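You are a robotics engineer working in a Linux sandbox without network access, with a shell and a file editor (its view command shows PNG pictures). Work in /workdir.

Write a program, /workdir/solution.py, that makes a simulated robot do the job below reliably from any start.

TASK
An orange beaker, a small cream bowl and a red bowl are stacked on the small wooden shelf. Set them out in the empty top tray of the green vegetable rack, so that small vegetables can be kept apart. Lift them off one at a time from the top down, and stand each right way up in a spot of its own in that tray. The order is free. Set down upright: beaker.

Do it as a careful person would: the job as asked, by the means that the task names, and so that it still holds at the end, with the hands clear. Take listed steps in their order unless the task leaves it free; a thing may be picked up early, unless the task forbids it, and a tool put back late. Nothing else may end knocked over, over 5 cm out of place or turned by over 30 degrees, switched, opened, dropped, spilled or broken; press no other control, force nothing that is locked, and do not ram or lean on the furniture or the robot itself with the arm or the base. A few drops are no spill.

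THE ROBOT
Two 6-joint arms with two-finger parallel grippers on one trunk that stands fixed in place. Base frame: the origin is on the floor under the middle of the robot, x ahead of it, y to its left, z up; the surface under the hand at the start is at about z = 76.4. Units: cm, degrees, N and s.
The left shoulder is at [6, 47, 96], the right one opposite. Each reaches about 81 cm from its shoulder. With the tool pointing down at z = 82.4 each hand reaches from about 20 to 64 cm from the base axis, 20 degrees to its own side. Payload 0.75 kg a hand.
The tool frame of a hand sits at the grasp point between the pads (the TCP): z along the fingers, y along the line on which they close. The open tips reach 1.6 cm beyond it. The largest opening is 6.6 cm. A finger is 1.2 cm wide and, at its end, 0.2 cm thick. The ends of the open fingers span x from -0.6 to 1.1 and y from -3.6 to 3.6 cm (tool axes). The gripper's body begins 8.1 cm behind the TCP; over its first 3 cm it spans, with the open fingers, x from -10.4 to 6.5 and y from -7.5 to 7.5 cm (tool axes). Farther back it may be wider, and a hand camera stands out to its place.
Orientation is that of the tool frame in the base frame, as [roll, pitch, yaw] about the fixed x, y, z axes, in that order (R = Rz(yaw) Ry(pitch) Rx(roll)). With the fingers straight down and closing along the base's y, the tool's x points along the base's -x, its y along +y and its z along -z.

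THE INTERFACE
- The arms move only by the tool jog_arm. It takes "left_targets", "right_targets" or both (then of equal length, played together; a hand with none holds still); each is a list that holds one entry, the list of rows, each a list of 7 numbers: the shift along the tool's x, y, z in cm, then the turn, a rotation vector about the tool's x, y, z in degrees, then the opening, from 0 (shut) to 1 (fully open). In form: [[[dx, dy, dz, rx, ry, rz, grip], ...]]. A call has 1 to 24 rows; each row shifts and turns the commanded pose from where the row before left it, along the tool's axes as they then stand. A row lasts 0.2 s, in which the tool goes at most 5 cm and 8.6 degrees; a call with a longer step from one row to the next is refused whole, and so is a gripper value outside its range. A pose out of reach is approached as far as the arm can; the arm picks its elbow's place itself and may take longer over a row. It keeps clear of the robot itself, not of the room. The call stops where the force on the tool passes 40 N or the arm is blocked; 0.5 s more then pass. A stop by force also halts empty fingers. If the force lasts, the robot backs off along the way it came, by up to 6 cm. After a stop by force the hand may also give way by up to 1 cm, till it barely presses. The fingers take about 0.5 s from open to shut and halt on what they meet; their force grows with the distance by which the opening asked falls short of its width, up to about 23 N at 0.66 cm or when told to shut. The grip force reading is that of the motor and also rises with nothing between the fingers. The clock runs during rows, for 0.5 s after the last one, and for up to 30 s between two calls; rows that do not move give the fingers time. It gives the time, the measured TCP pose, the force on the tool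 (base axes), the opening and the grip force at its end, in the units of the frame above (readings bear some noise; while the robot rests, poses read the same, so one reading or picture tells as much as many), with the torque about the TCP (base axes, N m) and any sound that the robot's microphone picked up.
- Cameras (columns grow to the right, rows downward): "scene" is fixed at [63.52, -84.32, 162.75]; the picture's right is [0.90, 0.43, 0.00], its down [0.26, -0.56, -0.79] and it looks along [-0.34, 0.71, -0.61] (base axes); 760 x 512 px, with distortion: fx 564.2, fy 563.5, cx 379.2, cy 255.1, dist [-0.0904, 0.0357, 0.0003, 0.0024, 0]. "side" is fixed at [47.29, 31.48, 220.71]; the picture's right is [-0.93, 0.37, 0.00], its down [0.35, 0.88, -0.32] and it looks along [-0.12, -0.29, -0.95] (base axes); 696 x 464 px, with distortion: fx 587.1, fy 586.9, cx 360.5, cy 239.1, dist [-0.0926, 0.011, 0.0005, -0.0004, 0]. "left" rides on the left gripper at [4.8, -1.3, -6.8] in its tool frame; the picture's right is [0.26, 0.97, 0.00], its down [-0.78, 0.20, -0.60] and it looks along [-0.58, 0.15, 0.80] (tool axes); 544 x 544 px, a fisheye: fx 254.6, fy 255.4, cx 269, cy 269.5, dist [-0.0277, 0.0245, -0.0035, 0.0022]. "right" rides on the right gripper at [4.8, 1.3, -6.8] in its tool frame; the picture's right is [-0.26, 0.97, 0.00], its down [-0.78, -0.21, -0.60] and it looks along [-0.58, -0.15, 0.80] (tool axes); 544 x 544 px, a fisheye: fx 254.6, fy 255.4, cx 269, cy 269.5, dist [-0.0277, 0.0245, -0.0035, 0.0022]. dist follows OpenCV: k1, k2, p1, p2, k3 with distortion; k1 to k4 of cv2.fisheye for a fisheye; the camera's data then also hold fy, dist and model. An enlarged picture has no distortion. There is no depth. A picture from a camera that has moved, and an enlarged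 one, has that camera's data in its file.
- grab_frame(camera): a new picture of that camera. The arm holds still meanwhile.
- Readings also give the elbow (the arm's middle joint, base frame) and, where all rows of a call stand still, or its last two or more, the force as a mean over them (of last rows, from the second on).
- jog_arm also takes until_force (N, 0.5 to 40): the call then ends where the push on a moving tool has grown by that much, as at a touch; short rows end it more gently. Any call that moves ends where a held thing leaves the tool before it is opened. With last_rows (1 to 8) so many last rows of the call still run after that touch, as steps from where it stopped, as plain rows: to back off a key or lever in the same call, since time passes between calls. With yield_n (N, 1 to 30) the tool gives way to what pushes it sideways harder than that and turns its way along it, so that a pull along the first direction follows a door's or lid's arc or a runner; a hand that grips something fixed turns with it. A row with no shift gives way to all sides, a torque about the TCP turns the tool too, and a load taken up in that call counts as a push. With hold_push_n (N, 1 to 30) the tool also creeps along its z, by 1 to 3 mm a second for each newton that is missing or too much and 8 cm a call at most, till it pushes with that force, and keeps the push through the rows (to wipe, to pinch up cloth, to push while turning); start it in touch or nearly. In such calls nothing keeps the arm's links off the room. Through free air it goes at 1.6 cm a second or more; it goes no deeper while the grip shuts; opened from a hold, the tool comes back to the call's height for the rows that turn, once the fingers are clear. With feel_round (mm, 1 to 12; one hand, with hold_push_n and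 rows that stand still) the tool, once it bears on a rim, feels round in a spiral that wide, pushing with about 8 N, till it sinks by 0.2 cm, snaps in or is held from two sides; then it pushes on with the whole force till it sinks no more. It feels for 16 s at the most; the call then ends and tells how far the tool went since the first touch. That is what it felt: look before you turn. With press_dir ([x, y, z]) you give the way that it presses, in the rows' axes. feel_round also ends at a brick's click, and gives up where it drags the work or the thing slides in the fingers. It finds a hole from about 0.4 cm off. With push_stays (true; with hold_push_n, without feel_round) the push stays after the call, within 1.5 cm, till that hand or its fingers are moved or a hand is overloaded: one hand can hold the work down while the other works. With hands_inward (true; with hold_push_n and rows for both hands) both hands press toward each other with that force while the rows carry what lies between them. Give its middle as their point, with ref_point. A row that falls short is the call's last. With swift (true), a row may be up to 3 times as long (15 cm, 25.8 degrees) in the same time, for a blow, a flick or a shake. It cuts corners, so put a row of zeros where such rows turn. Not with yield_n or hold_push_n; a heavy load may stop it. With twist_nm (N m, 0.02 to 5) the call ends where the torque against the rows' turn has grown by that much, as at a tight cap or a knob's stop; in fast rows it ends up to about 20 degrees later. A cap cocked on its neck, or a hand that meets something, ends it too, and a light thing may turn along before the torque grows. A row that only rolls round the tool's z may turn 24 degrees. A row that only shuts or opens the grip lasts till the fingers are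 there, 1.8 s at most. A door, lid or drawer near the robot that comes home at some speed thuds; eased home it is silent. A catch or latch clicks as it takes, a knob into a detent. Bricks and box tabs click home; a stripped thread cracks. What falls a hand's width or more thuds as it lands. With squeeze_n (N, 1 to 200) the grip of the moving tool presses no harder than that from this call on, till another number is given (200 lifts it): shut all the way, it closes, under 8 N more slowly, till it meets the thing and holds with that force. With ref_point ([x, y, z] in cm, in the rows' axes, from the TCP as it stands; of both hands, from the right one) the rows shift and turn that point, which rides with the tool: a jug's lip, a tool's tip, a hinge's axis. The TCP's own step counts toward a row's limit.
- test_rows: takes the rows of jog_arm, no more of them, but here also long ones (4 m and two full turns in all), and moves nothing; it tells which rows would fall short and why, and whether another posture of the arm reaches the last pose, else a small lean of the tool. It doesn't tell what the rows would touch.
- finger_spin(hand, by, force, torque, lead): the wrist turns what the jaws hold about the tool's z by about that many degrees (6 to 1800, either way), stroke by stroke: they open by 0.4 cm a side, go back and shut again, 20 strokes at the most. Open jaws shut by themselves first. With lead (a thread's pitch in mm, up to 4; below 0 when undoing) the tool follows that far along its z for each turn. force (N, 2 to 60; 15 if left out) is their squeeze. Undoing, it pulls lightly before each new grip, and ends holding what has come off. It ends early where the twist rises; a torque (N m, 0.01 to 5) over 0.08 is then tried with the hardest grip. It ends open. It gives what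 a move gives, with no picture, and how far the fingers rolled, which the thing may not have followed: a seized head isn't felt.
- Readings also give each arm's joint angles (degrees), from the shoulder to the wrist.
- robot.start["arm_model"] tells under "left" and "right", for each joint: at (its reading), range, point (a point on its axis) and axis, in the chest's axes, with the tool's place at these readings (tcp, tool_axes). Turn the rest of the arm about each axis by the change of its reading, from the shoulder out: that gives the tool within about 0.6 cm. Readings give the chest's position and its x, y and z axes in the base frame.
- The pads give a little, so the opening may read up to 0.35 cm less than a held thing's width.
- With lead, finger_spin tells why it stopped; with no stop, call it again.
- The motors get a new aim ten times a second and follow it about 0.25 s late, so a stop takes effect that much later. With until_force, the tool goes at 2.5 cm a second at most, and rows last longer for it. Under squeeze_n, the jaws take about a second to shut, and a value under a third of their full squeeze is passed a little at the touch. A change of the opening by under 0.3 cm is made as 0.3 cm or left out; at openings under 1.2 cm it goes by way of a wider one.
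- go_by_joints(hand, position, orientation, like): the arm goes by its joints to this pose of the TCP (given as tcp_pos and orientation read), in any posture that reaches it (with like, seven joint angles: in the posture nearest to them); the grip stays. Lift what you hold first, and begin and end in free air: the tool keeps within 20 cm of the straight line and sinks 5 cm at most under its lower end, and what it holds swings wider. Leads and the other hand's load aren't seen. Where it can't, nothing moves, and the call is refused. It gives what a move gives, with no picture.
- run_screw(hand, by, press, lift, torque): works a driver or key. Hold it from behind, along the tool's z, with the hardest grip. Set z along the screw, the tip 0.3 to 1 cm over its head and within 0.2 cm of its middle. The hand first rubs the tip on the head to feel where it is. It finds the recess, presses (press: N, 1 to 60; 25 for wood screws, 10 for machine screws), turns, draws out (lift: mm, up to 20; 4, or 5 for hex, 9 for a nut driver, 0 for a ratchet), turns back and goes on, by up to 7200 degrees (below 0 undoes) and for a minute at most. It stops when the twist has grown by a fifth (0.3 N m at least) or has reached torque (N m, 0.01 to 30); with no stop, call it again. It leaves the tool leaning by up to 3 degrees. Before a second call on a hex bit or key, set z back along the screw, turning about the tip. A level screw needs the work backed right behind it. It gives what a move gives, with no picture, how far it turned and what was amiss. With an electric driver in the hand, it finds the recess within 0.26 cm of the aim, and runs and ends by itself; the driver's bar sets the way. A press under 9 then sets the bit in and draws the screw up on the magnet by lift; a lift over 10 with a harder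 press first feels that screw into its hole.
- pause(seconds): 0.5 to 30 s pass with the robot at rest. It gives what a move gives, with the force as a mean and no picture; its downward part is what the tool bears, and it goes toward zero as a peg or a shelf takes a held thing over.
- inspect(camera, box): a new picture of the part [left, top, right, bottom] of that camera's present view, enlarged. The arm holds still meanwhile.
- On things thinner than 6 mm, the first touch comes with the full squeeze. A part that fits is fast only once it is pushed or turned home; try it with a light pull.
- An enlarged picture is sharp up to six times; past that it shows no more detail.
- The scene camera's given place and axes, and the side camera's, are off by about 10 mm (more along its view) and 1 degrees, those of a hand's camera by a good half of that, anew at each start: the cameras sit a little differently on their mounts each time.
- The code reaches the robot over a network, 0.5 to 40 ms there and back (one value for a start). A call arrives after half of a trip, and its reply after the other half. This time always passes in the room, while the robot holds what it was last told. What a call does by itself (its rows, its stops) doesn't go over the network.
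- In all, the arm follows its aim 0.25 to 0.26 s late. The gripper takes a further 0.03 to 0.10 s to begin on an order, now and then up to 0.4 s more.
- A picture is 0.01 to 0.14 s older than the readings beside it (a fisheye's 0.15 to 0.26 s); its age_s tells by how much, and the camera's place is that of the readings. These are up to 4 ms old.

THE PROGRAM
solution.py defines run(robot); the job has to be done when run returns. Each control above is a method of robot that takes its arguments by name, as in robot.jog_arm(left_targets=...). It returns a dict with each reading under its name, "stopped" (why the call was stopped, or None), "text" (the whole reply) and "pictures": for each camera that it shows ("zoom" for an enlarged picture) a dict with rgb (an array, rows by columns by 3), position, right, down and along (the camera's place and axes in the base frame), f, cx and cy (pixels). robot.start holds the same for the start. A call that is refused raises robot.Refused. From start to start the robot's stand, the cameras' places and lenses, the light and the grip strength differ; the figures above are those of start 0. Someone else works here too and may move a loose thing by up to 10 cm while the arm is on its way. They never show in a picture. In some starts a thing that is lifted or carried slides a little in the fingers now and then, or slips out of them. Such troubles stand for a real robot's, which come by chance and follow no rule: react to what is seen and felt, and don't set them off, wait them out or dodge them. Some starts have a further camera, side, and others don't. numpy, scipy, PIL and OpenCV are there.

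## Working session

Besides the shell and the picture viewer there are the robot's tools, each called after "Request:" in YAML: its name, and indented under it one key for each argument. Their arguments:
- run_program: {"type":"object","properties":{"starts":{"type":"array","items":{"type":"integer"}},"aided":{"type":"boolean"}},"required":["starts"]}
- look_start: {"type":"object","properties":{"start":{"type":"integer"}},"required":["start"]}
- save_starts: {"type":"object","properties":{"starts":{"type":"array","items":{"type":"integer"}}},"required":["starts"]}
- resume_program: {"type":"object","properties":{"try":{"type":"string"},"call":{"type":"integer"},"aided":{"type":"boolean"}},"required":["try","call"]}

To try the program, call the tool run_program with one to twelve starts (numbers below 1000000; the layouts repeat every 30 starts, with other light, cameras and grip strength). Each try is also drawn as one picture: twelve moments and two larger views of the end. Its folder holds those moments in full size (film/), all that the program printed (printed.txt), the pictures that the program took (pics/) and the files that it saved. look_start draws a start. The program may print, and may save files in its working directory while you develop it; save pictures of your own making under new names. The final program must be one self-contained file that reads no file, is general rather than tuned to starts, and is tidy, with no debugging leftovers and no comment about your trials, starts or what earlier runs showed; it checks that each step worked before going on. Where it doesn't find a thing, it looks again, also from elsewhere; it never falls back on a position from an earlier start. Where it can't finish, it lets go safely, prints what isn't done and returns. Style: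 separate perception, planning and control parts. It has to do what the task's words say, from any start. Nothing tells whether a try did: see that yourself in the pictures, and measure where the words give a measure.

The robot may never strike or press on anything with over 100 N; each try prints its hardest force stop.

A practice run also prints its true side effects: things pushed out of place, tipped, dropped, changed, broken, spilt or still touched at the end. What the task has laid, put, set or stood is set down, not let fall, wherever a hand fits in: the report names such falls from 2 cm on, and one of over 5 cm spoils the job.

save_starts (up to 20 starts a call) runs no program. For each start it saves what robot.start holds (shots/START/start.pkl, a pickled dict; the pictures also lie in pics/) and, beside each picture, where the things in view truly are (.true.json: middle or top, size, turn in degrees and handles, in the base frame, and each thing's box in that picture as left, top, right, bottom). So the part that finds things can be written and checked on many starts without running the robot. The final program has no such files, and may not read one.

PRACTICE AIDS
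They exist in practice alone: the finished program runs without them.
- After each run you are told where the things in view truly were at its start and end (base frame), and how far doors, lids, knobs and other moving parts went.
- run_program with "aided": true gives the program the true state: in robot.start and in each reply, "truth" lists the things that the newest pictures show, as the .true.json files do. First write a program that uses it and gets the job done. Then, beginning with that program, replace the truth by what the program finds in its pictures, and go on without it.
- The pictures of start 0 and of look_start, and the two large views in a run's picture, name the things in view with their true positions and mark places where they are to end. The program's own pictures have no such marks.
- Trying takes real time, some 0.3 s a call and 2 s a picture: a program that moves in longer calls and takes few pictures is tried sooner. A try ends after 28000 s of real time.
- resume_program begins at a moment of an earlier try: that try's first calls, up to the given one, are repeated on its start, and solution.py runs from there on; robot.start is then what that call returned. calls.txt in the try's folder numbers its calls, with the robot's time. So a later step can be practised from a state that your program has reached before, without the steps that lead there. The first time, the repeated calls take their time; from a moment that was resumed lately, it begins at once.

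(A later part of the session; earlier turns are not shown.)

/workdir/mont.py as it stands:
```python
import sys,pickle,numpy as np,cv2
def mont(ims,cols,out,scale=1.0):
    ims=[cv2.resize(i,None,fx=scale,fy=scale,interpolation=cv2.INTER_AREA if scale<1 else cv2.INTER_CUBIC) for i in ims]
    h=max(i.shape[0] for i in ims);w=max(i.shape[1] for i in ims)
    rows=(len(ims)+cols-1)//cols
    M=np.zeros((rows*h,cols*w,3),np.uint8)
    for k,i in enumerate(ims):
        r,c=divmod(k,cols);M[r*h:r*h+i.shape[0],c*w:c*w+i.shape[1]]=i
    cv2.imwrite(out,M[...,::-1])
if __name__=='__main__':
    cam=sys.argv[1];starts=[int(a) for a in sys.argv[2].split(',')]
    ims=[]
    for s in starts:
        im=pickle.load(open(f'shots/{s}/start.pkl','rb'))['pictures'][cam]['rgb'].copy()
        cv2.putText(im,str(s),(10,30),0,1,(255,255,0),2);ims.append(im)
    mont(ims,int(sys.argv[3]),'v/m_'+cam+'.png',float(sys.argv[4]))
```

View /workdir/v/m_scene.png

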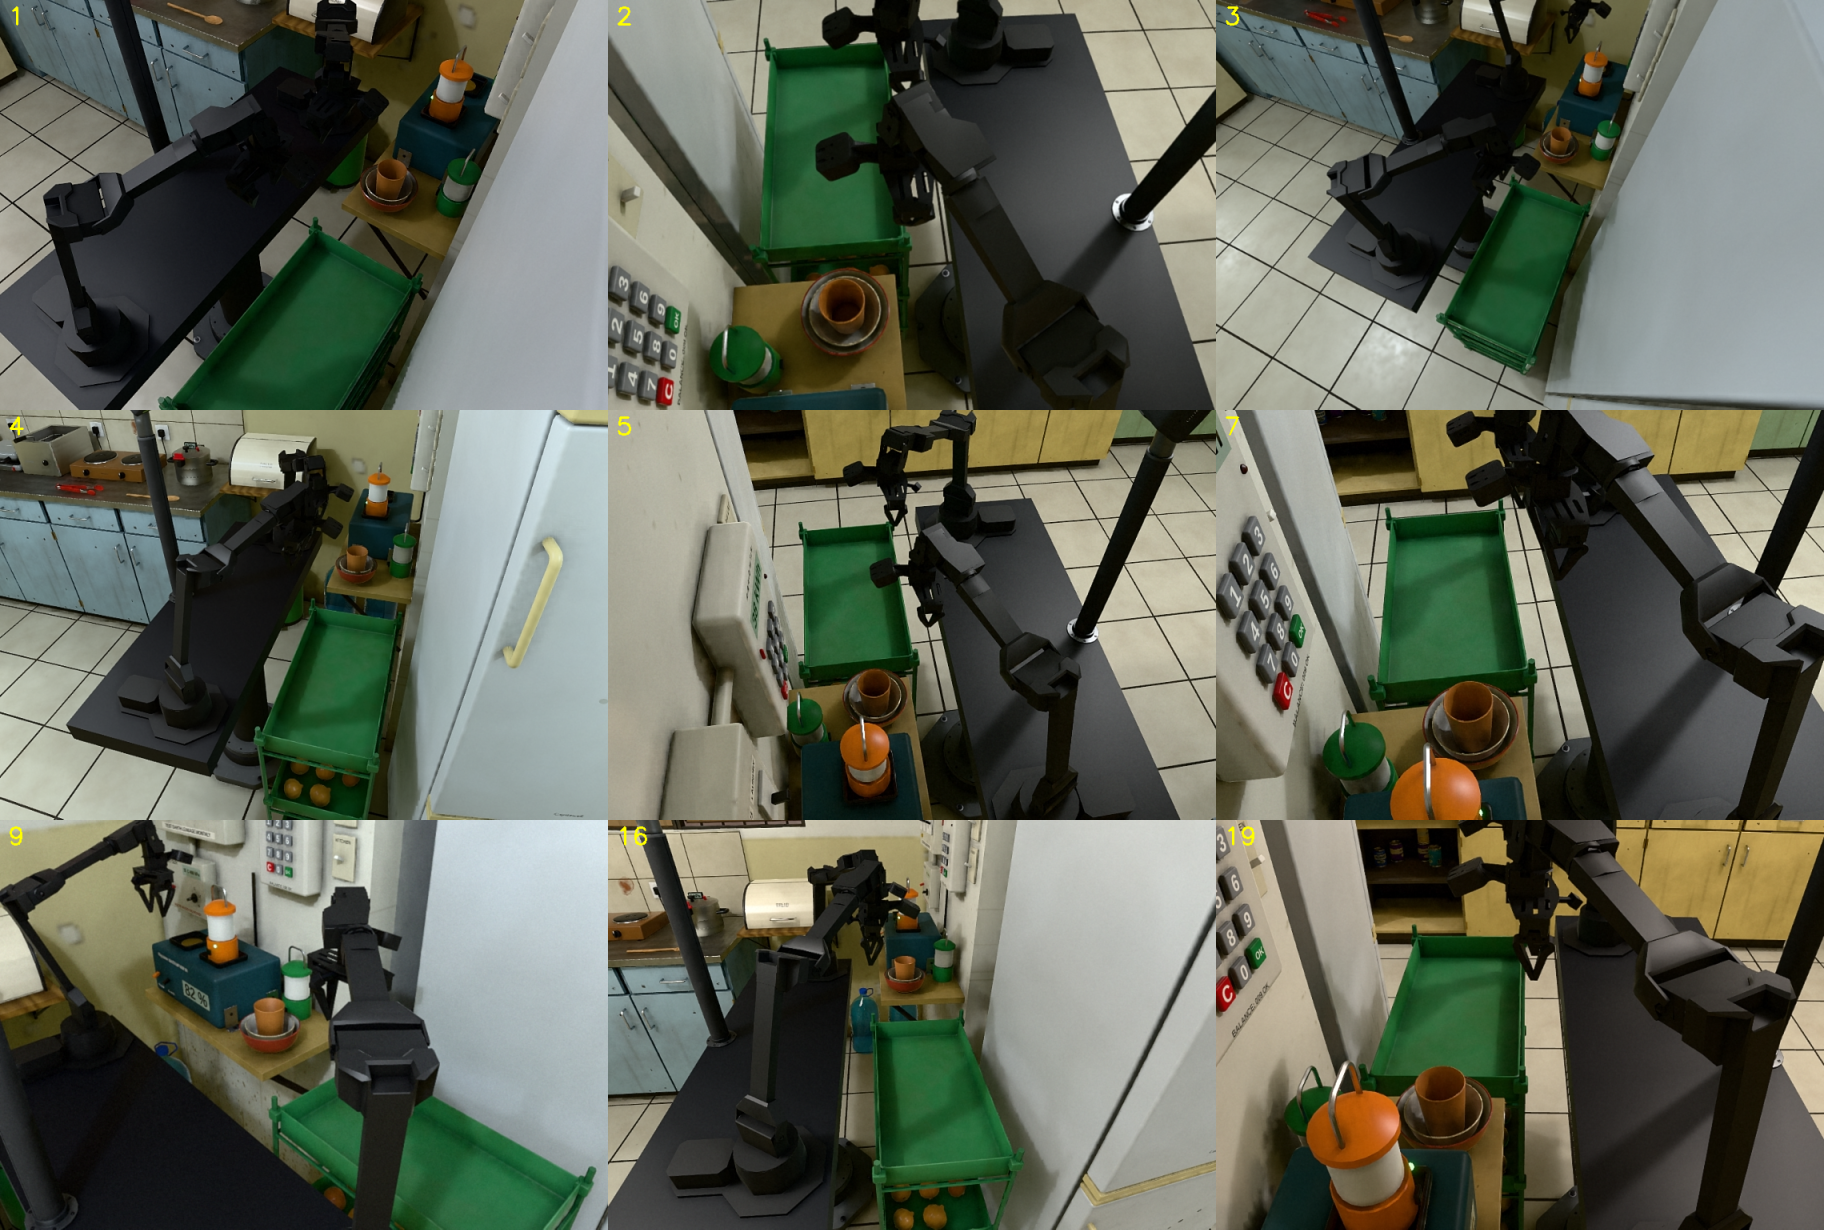

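View /workdir/v/m_left.png

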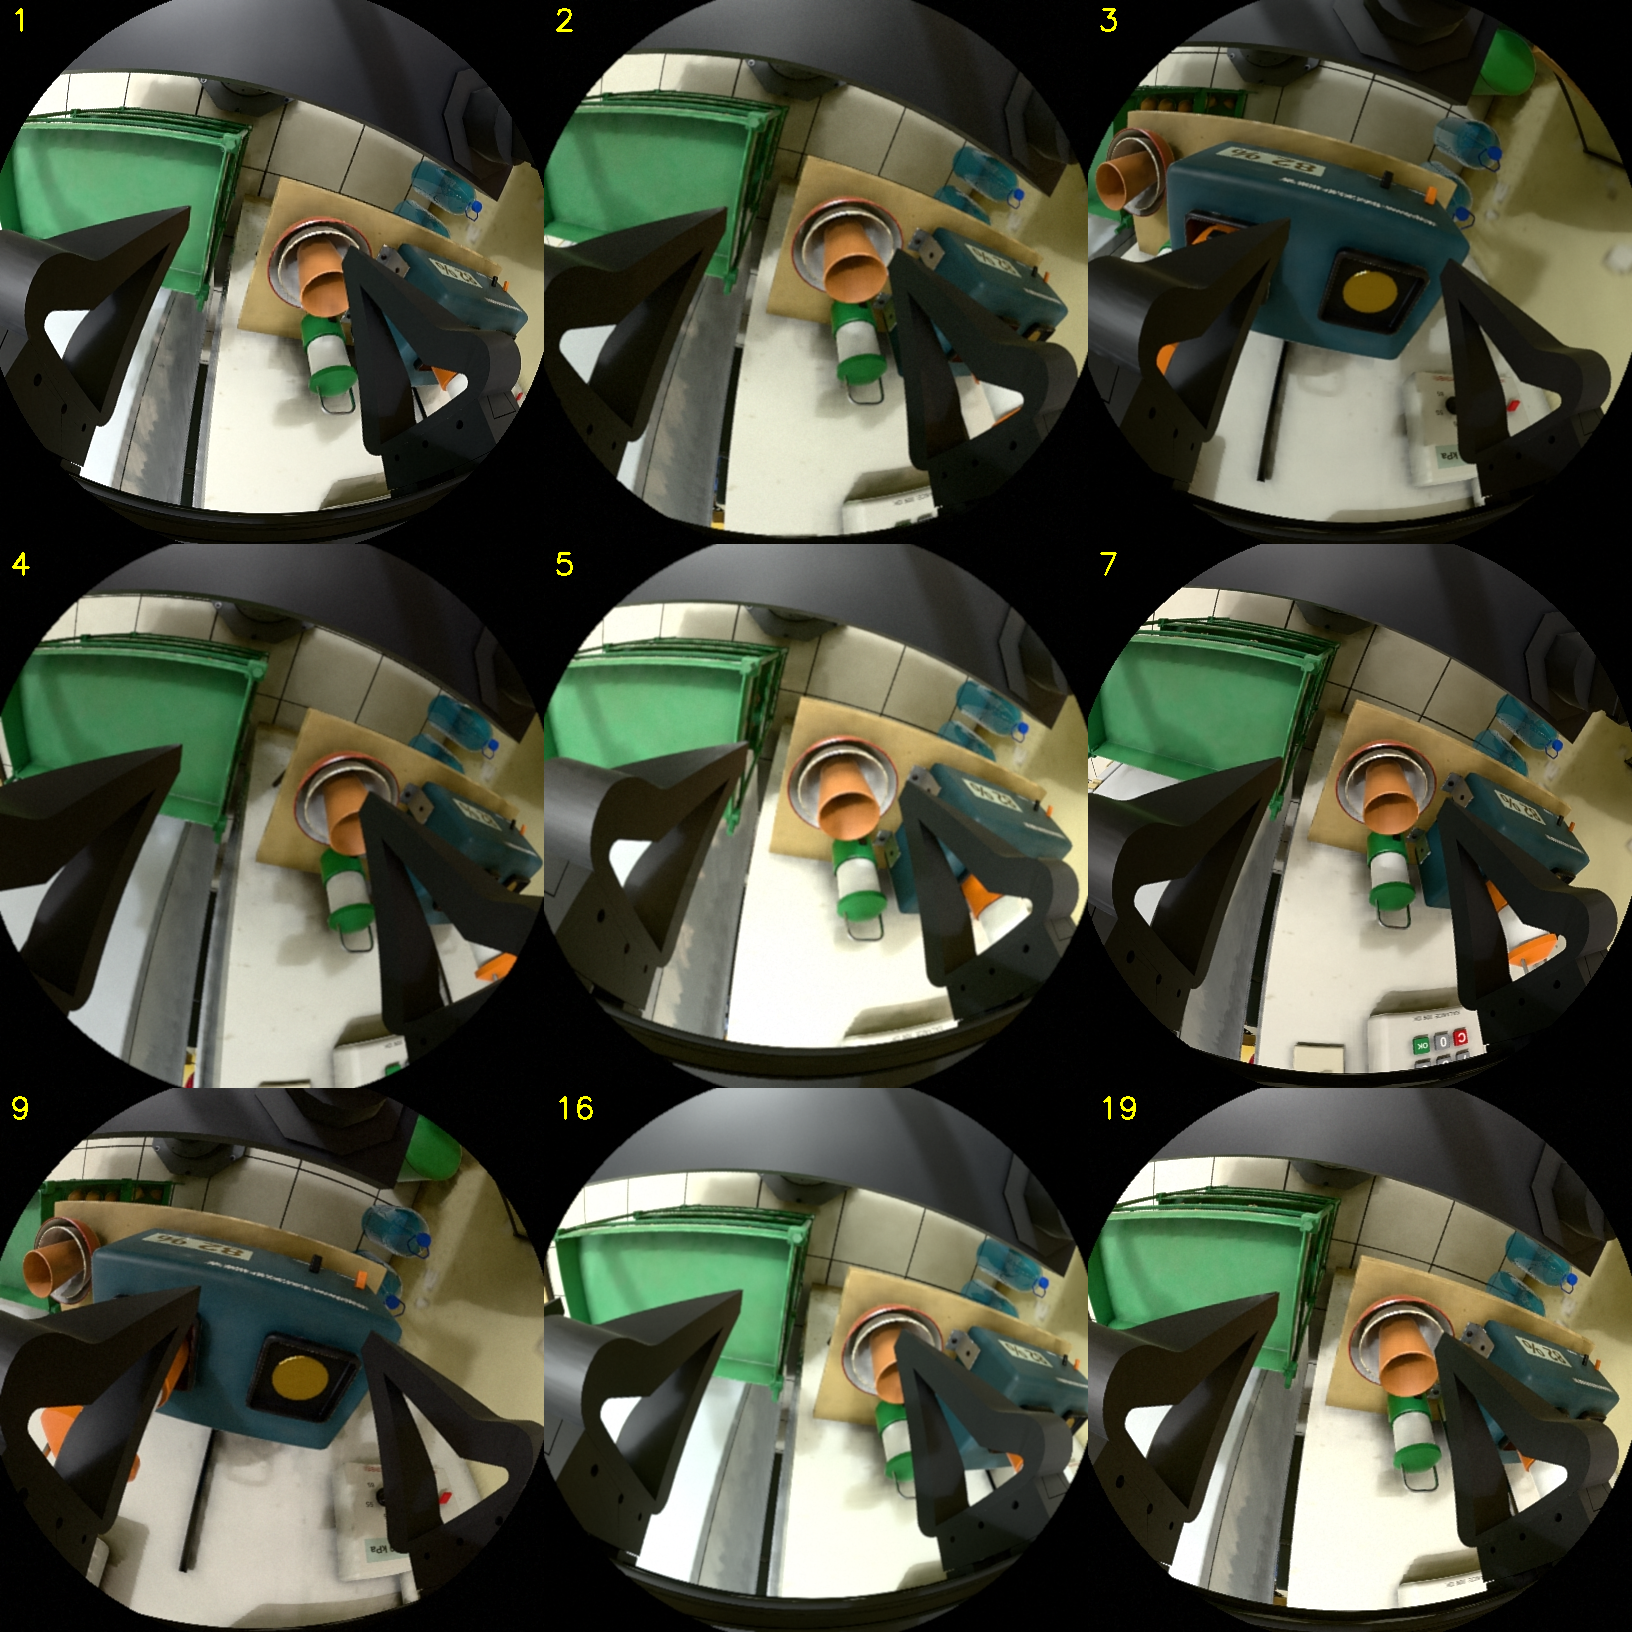

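```bash
cd /workdir; cat > kin.py <<'E'
import numpy as np,pickle
from scipy.spatial.transform import Rotation as Rot
def fk(model,q,chest=np.array([0,0,96.])):
    R=np.eye(3);t=np.zeros(3);pts=[]
    for a,p,ax,qq in zip(model['at'],model['point'],model['axis'],q):
        p=np.array(p);ax=np.array(ax)
        pts.append(R@p+t+chest)
        if np.linalg.norm(ax)<.5: continue
        Rj=Rot.from_rotvec(ax/np.linalg.norm(ax)*np.radians(qq-a)).as_matrix()
        t=t+R@(p-Rj@p);R=R@Rj
    return R@np.array(model['tcp'])+t+chest,R@np.array(model['tool_axes']).T,np.array(pts)
if __name__=='__main__':
    np.set_printoptions(precision=3,suppress=True)
    for s in (0,3,7):
        st=pickle.load(open(f'shots/{s}/start.pkl','rb'))
        for h in ('left','right'):
            m=st['arm_model'][h]
            p,R,pts=fk(m,[0,0,0,90,0,0,0])
            print(s,h,p,R.ravel());print(pts[[1,3,4,5,6]].ravel())
E
python3 kin.py
cat > solution.py <<'E'
import numpy as np, pickle
def run(robot):
    s=robot.start
    print(type(robot), [a for a in dir(robot) if not a.startswith('_')])
    r=robot.inspect(camera='scene',box=[420,180,540,270])
    print(r['text']); print({k:(v if k!='rgb' else v.shape) for k,v in r['pictures']['zoom'].items()})
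    r=robot.inspect(camera='left',box=[220,175,360,315])
    print(r['text']); print({k:(v if k!='rgb' else v.shape) for k,v in r['pictures']['zoom'].items()})
    r=robot.inspect(camera='scene',box=[360,265,560,400])
    r=robot.jog_arm(left_targets=[[[0,0,0,0,0,0,0.3]]*4])
    print(r['text']); print(list(r.keys()), list(r['pictures']))
    r=robot.grab_frame(camera='left')
    print(r['text'])
    r=robot.test_rows(right_targets=[[[-10,30,10,0,0,0,1]]])
    print(r['text']); print(list(r.keys()))
    r=robot.test_rows(right_targets=[[[-10,-3,10,0,0,0,1]]])
    print(r['text']); print(list(r.keys()))
    for i in range(3):
        r=robot.jog_arm(right_targets=[[[-1,-1,1,0,0,0,1]]*4])
        print(r['clock'],r['right_tcp_pos'],r['right_orientation'],r['right_ft_force'],list(r['pictures']))
    for i in range(3):
        r=robot.jog_arm(right_targets=[[[0,0,0,0,0,0,1]]*2])
        print(r['clock'],r['right_tcp_pos'],r['right_orientation'],r['right_ft_force'])
    for i in range(6):
        r=robot.jog_arm(right_targets=[[[0,0,-0.3,0,0,0,1]]*1])
        print(r['clock'],r['right_tcp_pos'],r['right_orientation'],r['right_ft_force'])
    import os; print(os.getcwd(), os.listdir('.'))
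E
```

```text
0 left [ 61.943  47.004 126.015] [ 0.001  0.     1.    -0.001  1.    -0.    -1.    -0.001  0.001]
[  6.     47.     96.     11.957  46.998 126.     31.957  47.003 126.003
  41.961  47.003 126.002  52.442  46.996 126.   ]
0 right [ 61.936 -46.99  126.013] [ 0.001 -0.     1.     0.001  1.     0.    -1.     0.001  0.001]
[  6.    -47.     96.     11.947 -46.999 126.004  31.957 -46.995 126.002
  41.955 -46.999 126.003  52.436 -46.998 126.001]
3 left [ 61.935  46.996 126.011] [ 0.001  0.     1.    -0.001  1.    -0.    -1.    -0.001  0.001]
[  6.     47.     96.     11.951  47.    126.001  31.955  46.997 126.
  41.954  46.995 126.006  52.435  46.996 126.002]
3 right [ 61.943 -46.997 126.002] [ 0.001  0.     1.     0.001  1.    -0.    -1.     0.001  0.001]
[  6.    -47.     96.     11.955 -47.005 125.996  31.952 -47.    125.998
  41.962 -46.999 126.002  52.443 -46.999 125.995]
7 left [ 61.928  46.995 126.005] [ 0.001 -0.     1.    -0.001  1.     0.    -1.    -0.001  0.001]
[  6.     47.     96.     11.95   47.    125.999  31.961  47.001 126.002
  41.956  47.    125.997  52.428  46.997 125.988]
7 right [ 61.929 -46.998 126.008] [ 0.001 -0.     1.     0.001  1.     0.    -1.     0.001  0.001]
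[  6.    -47.     96.     11.958 -47.001 125.996  31.964 -46.998 126.
  41.957 -47.002 126.     52.428 -46.998 125.999]
```

Request:
run_program:
  starts: [0]

```text
start 0: the program ran to its end; ended at 13 s after 19 calls; force stops 0; side effects: none; picture: runs/003_start0/film.png
truly, at the start (base frame, cm): beaker middle [39.0, 13.0, 92.9], turned -90.0 degrees; top vegetable tray top [42.0, -31.0, 76.4], turned -90.0 degrees; enamel bowl middle [39.0, 13.0, 90.0], turned -90.0 degrees; enamel bowl middle [39.0, 13.0, 89.5], turned -90.0 degrees; orange lantern button middle [37.6, 36.0, 104.9], slid to -0.0 (shut 0.0, open 0.3); meter key enter middle [53.6, 22.5, 125.4], slid to -0.0 (shut 0.0, open 0.3); rechargeable lantern middle [42.0, 36.0, 111.8], turned -90.0 degrees; meter key nine middle [53.6, 22.5, 129.1], slid to -0.0 (shut 0.0, open 0.3); meter key zero middle [53.6, 26.0, 125.4], slid to -0.0 (shut 0.0, open 0.3); kitchen light switch middle [57.8, 10.0, 130.0], turned to 50.0 degrees (shut 0.0, open 50.0); green lantern button middle [50.1, 20.5, 89.5], slid to -0.0 (shut 0.0, open 0.3); rechargeable lantern middle [54.5, 20.5, 96.4], turned -90.0 degrees; meter key eight middle [53.6, 26.0, 129.1], slid to -0.0 (shut 0.0, open 0.3); meter key six middle [53.6, 22.5, 132.8], slid to -0.0 (shut 0.0, open 0.3); meter key clear middle [53.6, 29.5, 125.4], slid to -0.0 (shut 0.0, open 0.3); meter key five middle [53.6, 26.0, 132.8], slid to -0.0 (shut 0.0, open 0.3)
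truly, at the end (base frame, cm): beaker middle [39.0, 13.0, 92.9], turned -90.0 degrees; top vegetable tray top [42.0, -31.0, 76.4], turned -90.0 degrees; enamel bowl middle [39.0, 13.0, 90.0], turned -90.0 degrees; enamel bowl middle [39.0, 13.0, 89.5], turned -90.0 degrees; orange lantern button middle [37.6, 36.0, 104.9], slid to -0.0 (shut 0.0, open 0.3); meter key enter middle [53.6, 22.5, 125.4], slid to -0.0 (shut 0.0, open 0.3); rechargeable lantern middle [42.0, 36.0, 111.8], turned -90.0 degrees; meter key nine middle [53.6, 22.5, 129.1], slid to -0.0 (shut 0.0, open 0.3); meter key zero middle [53.6, 26.0, 125.4], slid to -0.0 (shut 0.0, open 0.3); kitchen light switch middle [57.8, 10.0, 130.0], turned to 50.0 degrees (shut 0.0, open 50.0); green lantern button middle [50.1, 20.5, 89.5], slid to -0.0 (shut 0.0, open 0.3); rechargeable lantern middle [54.5, 20.5, 96.4], turned -90.0 degrees; meter key eight middle [53.6, 26.0, 129.1], slid to -0.0 (shut 0.0, open 0.3); meter key six middle [53.6, 22.5, 132.8], slid to -0.0 (shut 0.0, open 0.3); meter key clear middle [53.6, 29.5, 125.4], slid to -0.0 (shut 0.0, open 0.3); meter key five middle [53.6, 26.0, 132.8], slid to -0.0 (shut 0.0, open 0.3)
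truly, parts that move: orange lantern button slides from 0 (shut) to 3 (open) mm: -0 at the start, -0 to -0 on the way, -0 at the end; meter key enter slides from 0 (shut) to 3 (open) mm: -0 at the start, -0 to -0 on the way, -0 at the end; meter key nine slides from 0 (shut) to 3 (open) mm: -0 at the start, -0 to -0 on the way, -0 at the end; meter key zero slides from 0 (shut) to 3 (open) mm: -0 at the start, -0 to -0 on the way, -0 at the end; kitchen light switch turns from 0 (shut) to 50 (open) degrees: 50 at the start, 50 to 50 on the way, 50 at the end; green lantern button slides from 0 (shut) to 3 (open) mm: -0 at the start, -0 to -0 on the way, -0 at the end; meter key eight slides from 0 (shut) to 3 (open) mm: -0 at the start, -0 to -0 on the way, -0 at the end; meter key six slides from 0 (shut) to 3 (open) mm: -0 at the start, -0 to -0 on the way, -0 at the end
 'rgb': (544, 544, 3)}
clock: 1.9
left_tcp_pos: [28.14, 7.03, 113.01]
left_orientation: [179.3, -0.6, 179.9]
left_ft_force: [-6.2, 10.7, -11.5]
left_mean force: [-4.72, 7.44, -7.98]
left_torque: [-0.23, -0.25, 0.07]
left_finger_gap: 1.94
left_grasp_force: 0.1
left_joint angles: [60.9, 27.2, 0.0, 37.1, 0.2, 116.7, 60.9]
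left_elbow: [15.2, 30.4, 119.99]
right_tcp_pos: [28.08, -21.65, 113.29]
right_orientation: [-179.4, -0.4, -179.9]
right_ft_force: [2.6, 2.9, 4.6]
right_mean force: [2.72, 2.98, 4.61]
right_torque: [-0.25, 0.16, -0.01]
right_finger_gap: 6.6
right_grasp_force: 0.0
right_joint angles: [49.0, -2.4, 0.0, 78.9, -0.1, 104.2, 48.9]
right_elbow: [9.11, -43.51, 126.22]
left joints allow a turn about the tool's z of: [230.0, -110.0]
chest position: [-0.01, -0.0, 96.01]
chest axes: [[1.0, 0.0, 0.0], [0.0, 1.0, 0.0], [0.0, 0.0, 1.0]]
['stopped', 'text', 'clock', 'left_tcp_pos', 'left_orientation', 'left_ft_force', 'left_mean force', 'left_torque', 'left_finger_gap', 'left_grasp_force', 'left_joint angles', 'left_elbow', 'right_tcp_pos', 'right_orientation', 'right_ft_force', 'right_mean force', 'right_torque', 'right_finger_gap', 'right_grasp_force', 'right_joint angles', 'right_elbow', "left joints allow a turn about the tool's z of", 'chest position', 'chest axes', 'pictures'] []
taken
right hand would fall short: row 1 (row 1: the arm is stretched; short by 13.2 cm and 0.0 degrees; no clear posture reaches the last pose from here)
['stopped', 'text', 'right hand would fall short', 'pictures']
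every row is in reach
['stopped', 'text', 'every row is in reach', 'pictures']
3.2 [32.15, -25.44, 108.93] [-179.2, -1.0, -180.0] [12.4, 10.8, 7.7] []
4.5 [35.93, -29.6, 105.9] [179.8, 0.2, 180.0] [3.2, 1.7, 7.8] []
5.8 [40.01, -33.63, 101.84] [179.8, 0.0, -179.9] [1.0, 1.0, 6.3] []
6.7 [40.02, -33.64, 101.78] [179.8, 0.0, -180.0] [0.4, 1.8, 6.3]
7.6 [40.03, -33.65, 101.75] [179.8, 0.0, -180.0] [3.0, 2.6, 6.4]
8.6 [40.02, -33.66, 101.69] [179.8, 0.0, -180.0] [1.8, 1.7, 6.2]
9.3 [39.98, -33.67, 101.68] [179.9, -0.2, 180.0] [-3.9, -1.5, -1.5]
10.0 [39.79, -33.75, 101.71] [-179.9, -0.7, -180.0] [-8.3, -1.7, -5.5]
10.7 [39.77, -33.77, 101.89] [-179.8, -0.9, -180.0] [-11.7, -3.6, -7.6]
11.4 [39.81, -33.77, 102.18] [-179.9, -0.8, -180.0] [-12.3, -4.2, -6.9]
12.1 [39.79, -33.75, 102.43] [-179.8, -1.0, -180.0] [-10.3, -3.8, -8.9]
12.8 [39.8, -33.74, 102.7] [-179.8, -1.0, -180.0] [-11.0, -2.0, -8.4]
/workdir/runs/003_start0 ['.link', 'solution.py', 'printed.txt', 'pics']
```

```bash
cd /workdir; ls -R runs/003_start0 | head -40; head -c 2500 runs/003_start0/printed.txt; cat runs/003_start0/calls.txt | head -8
```

```text
runs/003_start0:
calls.txt
film
film.png
pics
printed.txt
solution.py

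runs/003_start0/film:
00_0s.png
01_0s.png
02_6s.png
03_6s.png
04_6s.png
05_6s.png
06_11s.png
07_11s.png
08_11s.png
09_11s.png
10_13s.png
11_13s.png

runs/003_start0/pics:
000_left.json
000_left.png
000_right.json
000_right.png
000_scene.json
000_scene.png
000_side.json
000_side.png
001_zoom.json
001_zoom.png
002_zoom.json
002_zoom.png
003_zoom.json
003_zoom.png
005_left.json
005_left.png
<class '__main__.Robot'> ['Refused', 'start']
5.63 times; it has an f, cx and cy of its own
{'position': array([ 63.52, -84.32, 162.75]), 'right': array([0.9049, 0.4257, 0.    ]), 'down': array([ 0.2615, -0.5558, -0.7891]), 'along': array([-0.3359,  0.714 , -0.6143]), 'f': 3174.5, 'cx': -190.3, 'cy': 426.3, 'age_s': 0.044, 'rgb': (511, 760, 3)}
3.56 times; it has an f, cx and cy of its own
{'position': array([ 23.44,   5.79, 120.01]), 'right': array([-0.2537,  0.9672,  0.0113]), 'down': array([0.7811, 0.1981, 0.5921]), 'along': array([ 0.5705,  0.159 , -0.8058]), 'f': 906.0, 'cx': 185.8, 'cy': 371.5, 'age_s': 0.235, 'rgb': (544, 544, 3)}
clock: 1.9
left_tcp_pos: [28.14, 7.03, 113.01]
left_orientation: [179.3, -0.6, 179.9]
left_ft_force: [-6.2, 10.7, -11.5]
left_mean force: [-4.72, 7.44, -7.98]
left_torque: [-0.23, -0.25, 0.07]
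left_finger_gap: 1.94
left_grasp_force: 0.1
left_joint angles: [60.9, 27.2, 0.0, 37.1, 0.2, 116.7, 60.9]
left_elbow: [15.2, 30.4, 119.99]
right_tcp_pos: [28.08, -21.65, 113.29]
right_orientation: [-179.4, -0.4, -179.9]
right_ft_force: [2.6, 2.9, 4.6]
right_mean force: [2.72, 2.98, 4.61]
right_torque: [-0.25, 0.16, -0.01]
right_finger_gap: 6.6
right_grasp_force: 0.0
right_joint angles: [49.0, -2.4, 0.0, 78.9, -0.1, 104.2, 48.9]
right_elbow: [9.11, -43.51, 126.22]
left joints allow a turn about the tool's z of: [230.0, -110.0]
chest position: [-0.01, -0.0, 96.01]
chest axes: [[1.0, 0.0, 0.0], [0.0, 1.0, 0.0], [0.0, 0.0, 1.0]]
['stopped', 'text', 'clock', 'left_tcp_pos', 'left_orientation', 'left_ft_force', 'left_mean force', 'left_torque', 'left_finger_gap', 'left_grasp_force', 'left_joint angles', 'left_elbow', 'right_tcp_pos', 'right_orientation', 'right_ft_force', 'right_mean force', 'right_torque', 'right_finger_gap', 'right_grasp_force', 'right_joint angles', 'right_elbow', "left joints allow a turn about the tool's z of", 'chest position', 'chest axes', 'pictures'] []
taken
right hand would fall short: row 1 (row 1: the arm is stretched; short by 13.2 cm and 0.0 degrees; no clear posture reaches the last pose from here)
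['stopped', 'text', 'right hand would fall short', 'pictures']
every row is in reach
['stopped', 'text', 'every row is in reach', 'pictures']
3.2 [32.15, -25.44, 108.93] [-179.2, -1.0, -180.0] [12.4, 10.8, 7.7] []
4.5 [35.93, -29.6, 105.9] [179.8, 0.2, 180.0] [3.2, 1.7, 7.8] []
5.8 [40.01, -33.63, 101.84] [179.8, 0.0, -179.9] [1.0, 1.0, 6.3] []
6.7 [40.02, -33.64, 101.78] [179.8, 0.0, -180.0] [0.4, 1.8, 6.3]
7.6 [1 0.1 s inspect
2 0.1 s inspect
3 0.1 s inspect
4 1.9 s jog_arm
5 1.9 s grab_frame
6 1.9 s test_rows
7 1.9 s test_rows
8 3.2 s jog_arm
```

```bash
cd /workdir; python3 -c "
import cv2
from mont import mont
d='runs/003_start0/pics/'
mont([cv2.imread(d+f)[...,::-1] for f in ['001_zoom.png','002_zoom.png','003_zoom.png','005_left.png']],2,'v/a.png')"
```

```text
(no output)
```

View /workdir/v/a.png

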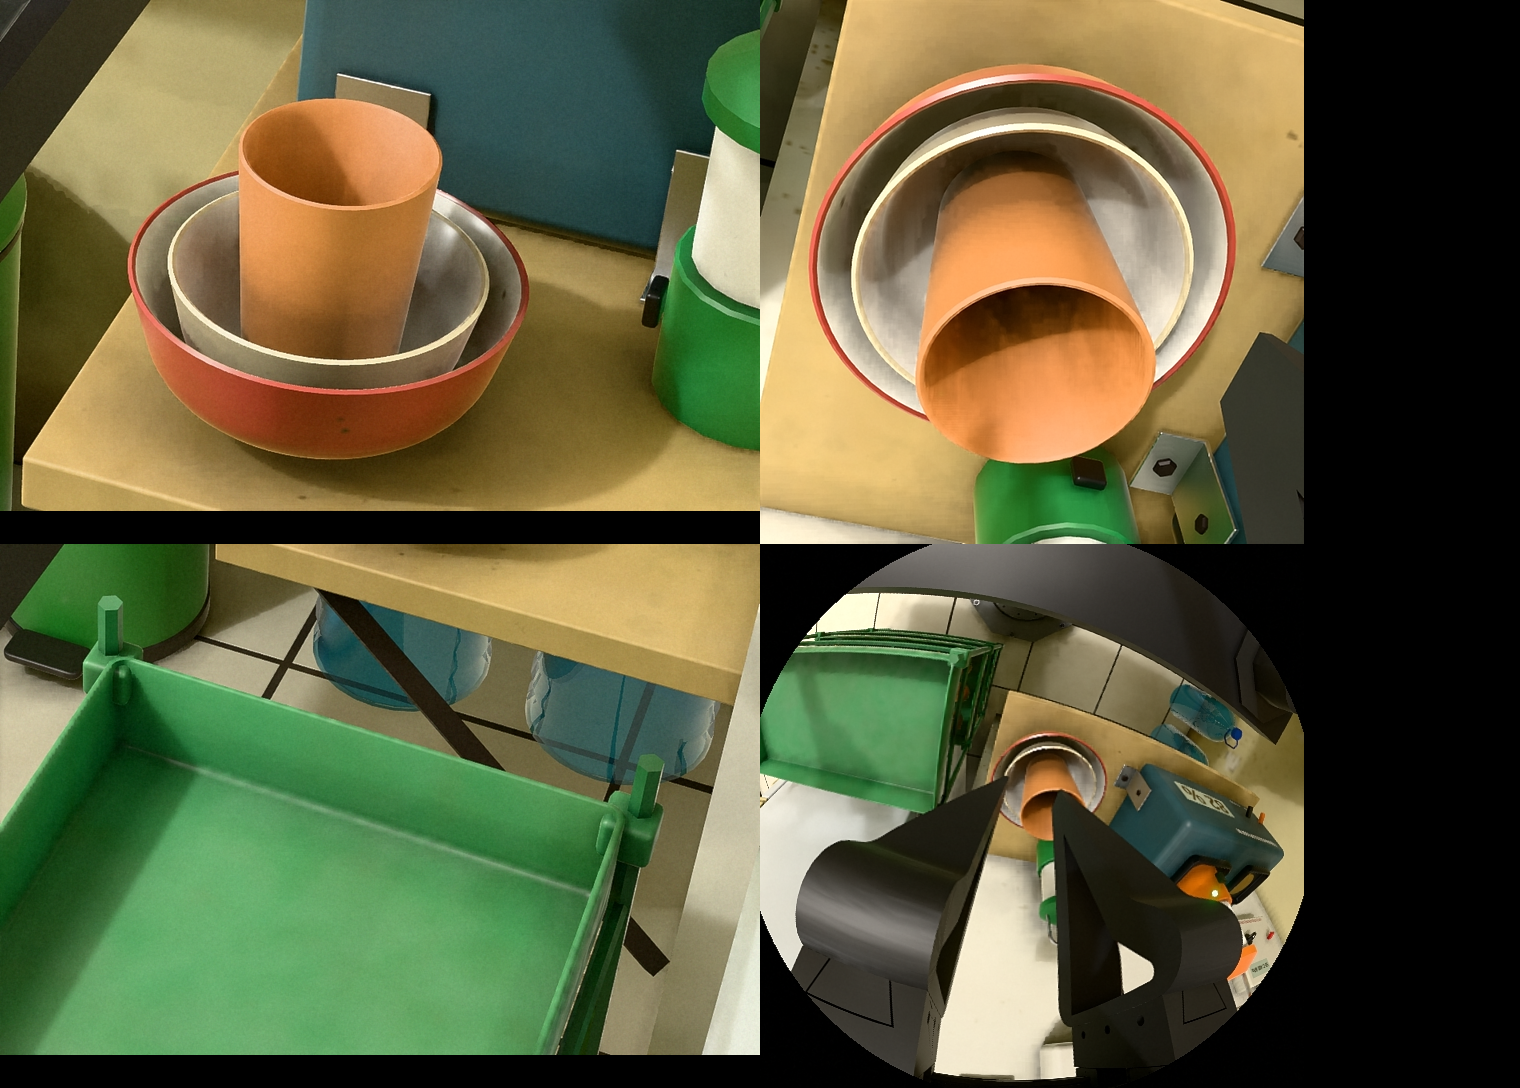

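```bash
cd /workdir; cat > devlib.py <<'E'
import numpy as np, pickle, cv2
from scipy.spatial.transform import Rotation as Rot
np.set_printoptions(precision=2,suppress=True,linewidth=160)
def unit(v): v=np.asarray(v,float); return v/np.linalg.norm(v)
def pose(r,h): return np.array(r[h+'_tcp_pos']),Rot.from_euler('xyz',r[h+'_orientation'],degrees=True).as_matrix()
def frame(z,y):
    z=unit(z); y=np.asarray(y,float); y=unit(y-z*(y@z)); return np.column_stack([np.cross(y,z),y,z])
class Cam:
    def __init__(s,p):
        s.p=np.array(p['position'],float); s.R=np.column_stack([p['right'],p['down'],p['along']]).astype(float)
        s.f=p['f'];s.fy=p.get('fy',p['f']);s.cx=p['cx'];s.cy=p['cy'];s.dist=p.get('dist');s.model=p.get('model');s.rgb=p.get('rgb')
    def proj(s,P):
        X=(np.asarray(P,float)-s.p)@s.R
        return s.projc(X)
    def projc(s,X):
        x,y,z=X[...,0],X[...,1],X[...,2]
        if s.model=='fisheye':
            r=np.hypot(x,y)+1e-12;t=np.arctan2(r,z);k=s.dist
            td=t*(1+k[0]*t**2+k[1]*t**4+k[2]*t**6+k[3]*t**8);u=x*td/r;v=y*td/r
        else:
            u=x/z;v=y/z
            if s.model=='radial':
                k1,k2,p1,p2,k3=s.dist;r2=u*u+v*v;g=1+k1*r2+k2*r2**2+k3*r2**3
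                u,v=u*g+2*p1*u*v+p2*(r2+2*u*u),v*g+p1*(r2+2*v*v)+2*p2*u*v
        return np.stack([s.f*u+s.cx,s.fy*v+s.cy],-1)
    def rayc(s,px):
        px=np.asarray(px,float);u=(px[...,0]-s.cx)/s.f;v=(px[...,1]-s.cy)/s.fy
        if s.model=='fisheye':
            td=np.hypot(u,v)+1e-12;t=td.copy();k=s.dist
            for _ in range(12): t=td/(1+k[0]*t**2+k[1]*t**4+k[2]*t**6+k[3]*t**8)
            return np.stack([u/td*np.sin(t),v/td*np.sin(t),np.cos(t)],-1)
        if s.model=='radial':
            k1,k2,p1,p2,k3=s.dist;a,b=u.copy(),v.copy()
            for _ in range(12):
                r2=a*a+b*b;g=1+k1*r2+k2*r2**2+k3*r2**3
                a,b=(u-2*p1*a*b-p2*(r2+2*a*a))/g,(v-p1*(r2+2*b*b)-2*p2*a*b)/g
            u,v=a,b
        X=np.stack([u,v,np.ones_like(u)],-1);return X/np.linalg.norm(X,axis=-1,keepdims=True)
    def ray(s,px): return s.rayc(px)@s.R.T
    def onz(s,px,z):
        d=s.ray(px);return s.p+d*((z-s.p[2])/d[...,2])[...,None]
class Arm:
    def __init__(s,robot,h,log):
        s.robot=robot;s.h=h;s.p,s.R=pose(robot.start,h);s.g=1.0;s.r=robot.start;s.log=log
    def go(s,p,R=None,g=None,step=3.0,turn=7.0,hold=0,**kw):
        p=np.asarray(p,float);R=s.R if R is None else R;g=s.g if g is None else g
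        rv=Rot.from_matrix(s.R.T@R).as_rotvec()
        n=int(max(1,np.ceil(np.linalg.norm(p-s.p)/step),np.ceil(np.degrees(np.linalg.norm(rv))/turn)))
        rows=[];Rc=s.R
        for i in range(n):
            rows.append([*(Rc.T@(p-s.p)/n),*np.degrees(rv/n),g]);Rc=Rc@Rot.from_rotvec(rv/n).as_matrix()
        rows+=[[0,0,0,0,0,0,g]]*hold
        rows=[[float(x) for x in r] for r in rows]
        for i in range(0,len(rows),24):
            s.r=s.robot.jog_arm(**{s.h+'_targets':[rows[i:i+24]]},**kw)
            if s.r['stopped']: print('STOP',s.r['stopped']);break
        s.p,s.R,s.g=p,R,g
        s.log.append(dict(kind='go',h=s.h,p=p,R=R,g=g,r={k:v for k,v in s.r.items() if k!='pictures'}))
        return s.r
    def meas(s): return pose(s.r,s.h)
def zoom_at(robot,name,cam,P,half):
    u,v=cam.proj(P);H,W=cam.rgb.shape[:2]
    hw=half*W/H
    return robot.inspect(camera=name,box=[int(u-hw),int(v-half),int(u+hw),int(v+half)])['pictures']['zoom']
E
cat > solution.py <<'E'
import sys; sys.path.insert(0,'/workdir')
from devlib import *
def run(robot):
    log=[];L=Arm(robot,'left',log);Rr=Arm(robot,'right',log)
    sc=Cam(robot.start['pictures']['scene'])
    L.go([15,20,118])
    P=np.array([42,-8,104.]);v=unit(P-sc.p)
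    z=np.array([0.7,0.7,0]);z=unit(z-v*(z@v))
    R=frame(z,np.cross(z,v))
    if R[2,0]>0: R=frame(z,-np.cross(z,v))
    print(R)
    Rr.go([32,-18,113]);Rr.go(P,R)
    out=[]
    for k,(g,roll) in enumerate([(1,0),(0.0,0),(0.3,90)]):
        r=Rr.go(P,R@Rot.from_euler('z',roll,degrees=True).as_matrix(),g=g,hold=4)
        p,Rm=Rr.meas();print(p,r['right_finger_gap'],r['right_joint angles'],r['right_grasp_force'])
        out.append((zoom_at(robot,'scene',sc,p-Rm[:,2]*4,55),p,Rm,r['right_finger_gap']))
        out.append((zoom_at(robot,'scene',sc,p-Rm[:,2]*8,110),p,Rm,r['right_finger_gap']))
    pickle.dump((out,log),open('out.pkl','wb'))
E
```

```text
(no output)
```

Request:
run_program:
  starts: [2]

```text
start 2: the program ran to its end; ended at 13 s after 12 calls; force stops 0; side effects: none; picture: runs/004_start2/film.png
truly, at the start (base frame, cm): beaker middle [39.0, 18.0, 92.9], turned -90.0 degrees; top vegetable tray top [42.0, -26.0, 76.4], turned -90.0 degrees; enamel bowl middle [39.0, 18.0, 90.0], turned -90.0 degrees; enamel bowl middle [39.0, 18.0, 89.5], turned -90.0 degrees; meter key enter middle [53.6, 27.5, 125.4], slid to -0.0 (shut 0.0, open 0.3); kitchen light switch middle [57.8, 15.0, 130.0], turned to 50.0 degrees (shut 0.0, open 50.0); rechargeable lantern middle [42.0, 41.0, 111.8], turned -90.0 degrees; meter key nine middle [53.6, 27.5, 129.1], slid to -0.0 (shut 0.0, open 0.3); meter key zero middle [53.6, 31.0, 125.4], slid to -0.0 (shut 0.0, open 0.3); green lantern button middle [50.1, 25.5, 89.5], slid to -0.0 (shut 0.0, open 0.3); rechargeable lantern middle [54.5, 25.5, 96.4], turned -90.0 degrees; meter key six middle [53.6, 27.5, 132.8], slid to -0.0 (shut 0.0, open 0.3); meter key eight middle [53.6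, 31.0, 129.1], slid to -0.0 (shut 0.0, open 0.3); meter key clear middle [53.6, 34.5, 125.4], slid to -0.0 (shut 0.0, open 0.3); meter key five middle [53.6, 31.0, 132.8], slid to -0.0 (shut 0.0, open 0.3); meter key three middle [53.6, 27.5, 136.5], slid to -0.0 (shut 0.0, open 0.3)
truly, at the end (base frame, cm): beaker middle [39.0, 18.0, 92.9], turned -90.0 degrees; top vegetable tray top [42.0, -26.0, 76.4], turned -90.0 degrees; enamel bowl middle [39.0, 18.0, 90.0], turned -90.0 degrees; enamel bowl middle [39.0, 18.0, 89.5], turned -90.0 degrees; rechargeable lantern middle [42.0, 41.0, 111.8], turned -90.0 degrees; kitchen light switch middle [57.8, 15.0, 130.0], turned to 50.0 degrees (shut 0.0, open 50.0); rechargeable lantern middle [54.5, 25.5, 96.4], turned -90.0 degrees; green lantern button middle [50.1, 25.5, 89.5], slid to -0.0 (shut 0.0, open 0.3); meter key enter middle [53.6, 27.5, 125.4], slid to -0.0 (shut 0.0, open 0.3); meter key zero middle [53.6, 31.0, 125.4], slid to -0.0 (shut 0.0, open 0.3); meter key nine middle [53.6, 27.5, 129.1], slid to -0.0 (shut 0.0, open 0.3); meter key eight middle [53.6, 31.0, 129.1], slid to -0.0 (shut 0.0, open 0.3); meter key clear middle [53.6, 34.5, 125.4], slid to -0.0 (shut 0.0, open 0.3); meter key six middle [53.6, 27.5, 132.8], slid to -0.0 (shut 0.0, open 0.3); meter key seven middle [53.6, 34.5, 129.1], slid to -0.0 (shut 0.0, open 0.3); meter key five middle [53.6, 31.0, 132.8], slid to -0.0 (shut 0.0, open 0.3)
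truly, parts that move: meter key enter slides from 0 (shut) to 3 (open) mm: -0 at the start, -0 to -0 on the way, -0 at the end; kitchen light switch turns from 0 (shut) to 50 (open) degrees: 50 at the start, 50 to 50 on the way, 50 at the end; meter key nine slides from 0 (shut) to 3 (open) mm: -0 at the start, -0 to -0 on the way, -0 at the end; meter key zero slides from 0 (shut) to 3 (open) mm: -0 at the start, -0 to -0 on the way, -0 at the end; green lantern button slides from 0 (shut) to 3 (open) mm: -0 at the start, -0 to -0 on the way, -0 at the end; meter key six slides from 0 (shut) to 3 (open) mm: -0 at the start, -0 to -0 on the way, -0 at the end; meter key eight slides from 0 (shut) to 3 (open) mm: -0 at the start, -0 to -0 on the way, -0 at the end; meter key clear slides from 0 (shut) to 3 (open) mm: -0 at the start, -0 to -0 on the way, -0 at the end
[[ 0.12 -0.61  0.78]
 [-0.56  0.61  0.56]
 [-0.82 -0.51 -0.27]]
[ 41.89  -7.93 104.73] 6.59 [53.9, 5.2, 0.0, 115.6, -129.1, 22.8, 105.1] 0.0
[ 41.94  -8.02 104.58] 0.0 [53.9, 5.2, 0.0, 115.7, -128.1, 22.9, 104.1] 24.9
[ 41.95  -8.08 104.48] 1.99 [54.0, 5.3, 0.0, 115.7, -127.5, 23.0, 175.8] 0.2
```

```bash
cd /workdir; cat > t1.py <<'E'
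from devlib import *
from mont import mont
out,log=pickle.load(open('runs/004_start2/out.pkl','rb'))
ims=[]
for k in (0,2,4,3):
    pic,p,R,g=out[k];c=Cam(pic)
    # resample on tool plane
    ax=1 if k<4 else 0
    ext=(-13,4,-9,9) if k!=3 else (-22,4,-14,14)
    s=36 if k!=3 else 23
    zz,yy=np.meshgrid(np.arange(ext[0],ext[1],1/s),np.arange(ext[2],ext[3],1/s))
    P=p+zz[...,None]*R[:,2]+yy[...,None]*R[:,ax]
    uv=c.proj(P).astype(np.float32)
    im=cv2.remap(c.rgb,uv[...,0],uv[...,1],cv2.INTER_LINEAR)
    im=(255*(im/255.)**0.55).astype(np.uint8)
    for a in range(ext[0],ext[1]):
        for b in range(ext[2],ext[3]):
            cv2.circle(im,((a-ext[0])*s,(b-ext[2])*s),1 if a or b else 3,(255,255,0),-1)
    ims.append(im)
mont(ims,2,'v/a.png')
E
python3 t1.py
```

```text
(no output)
```

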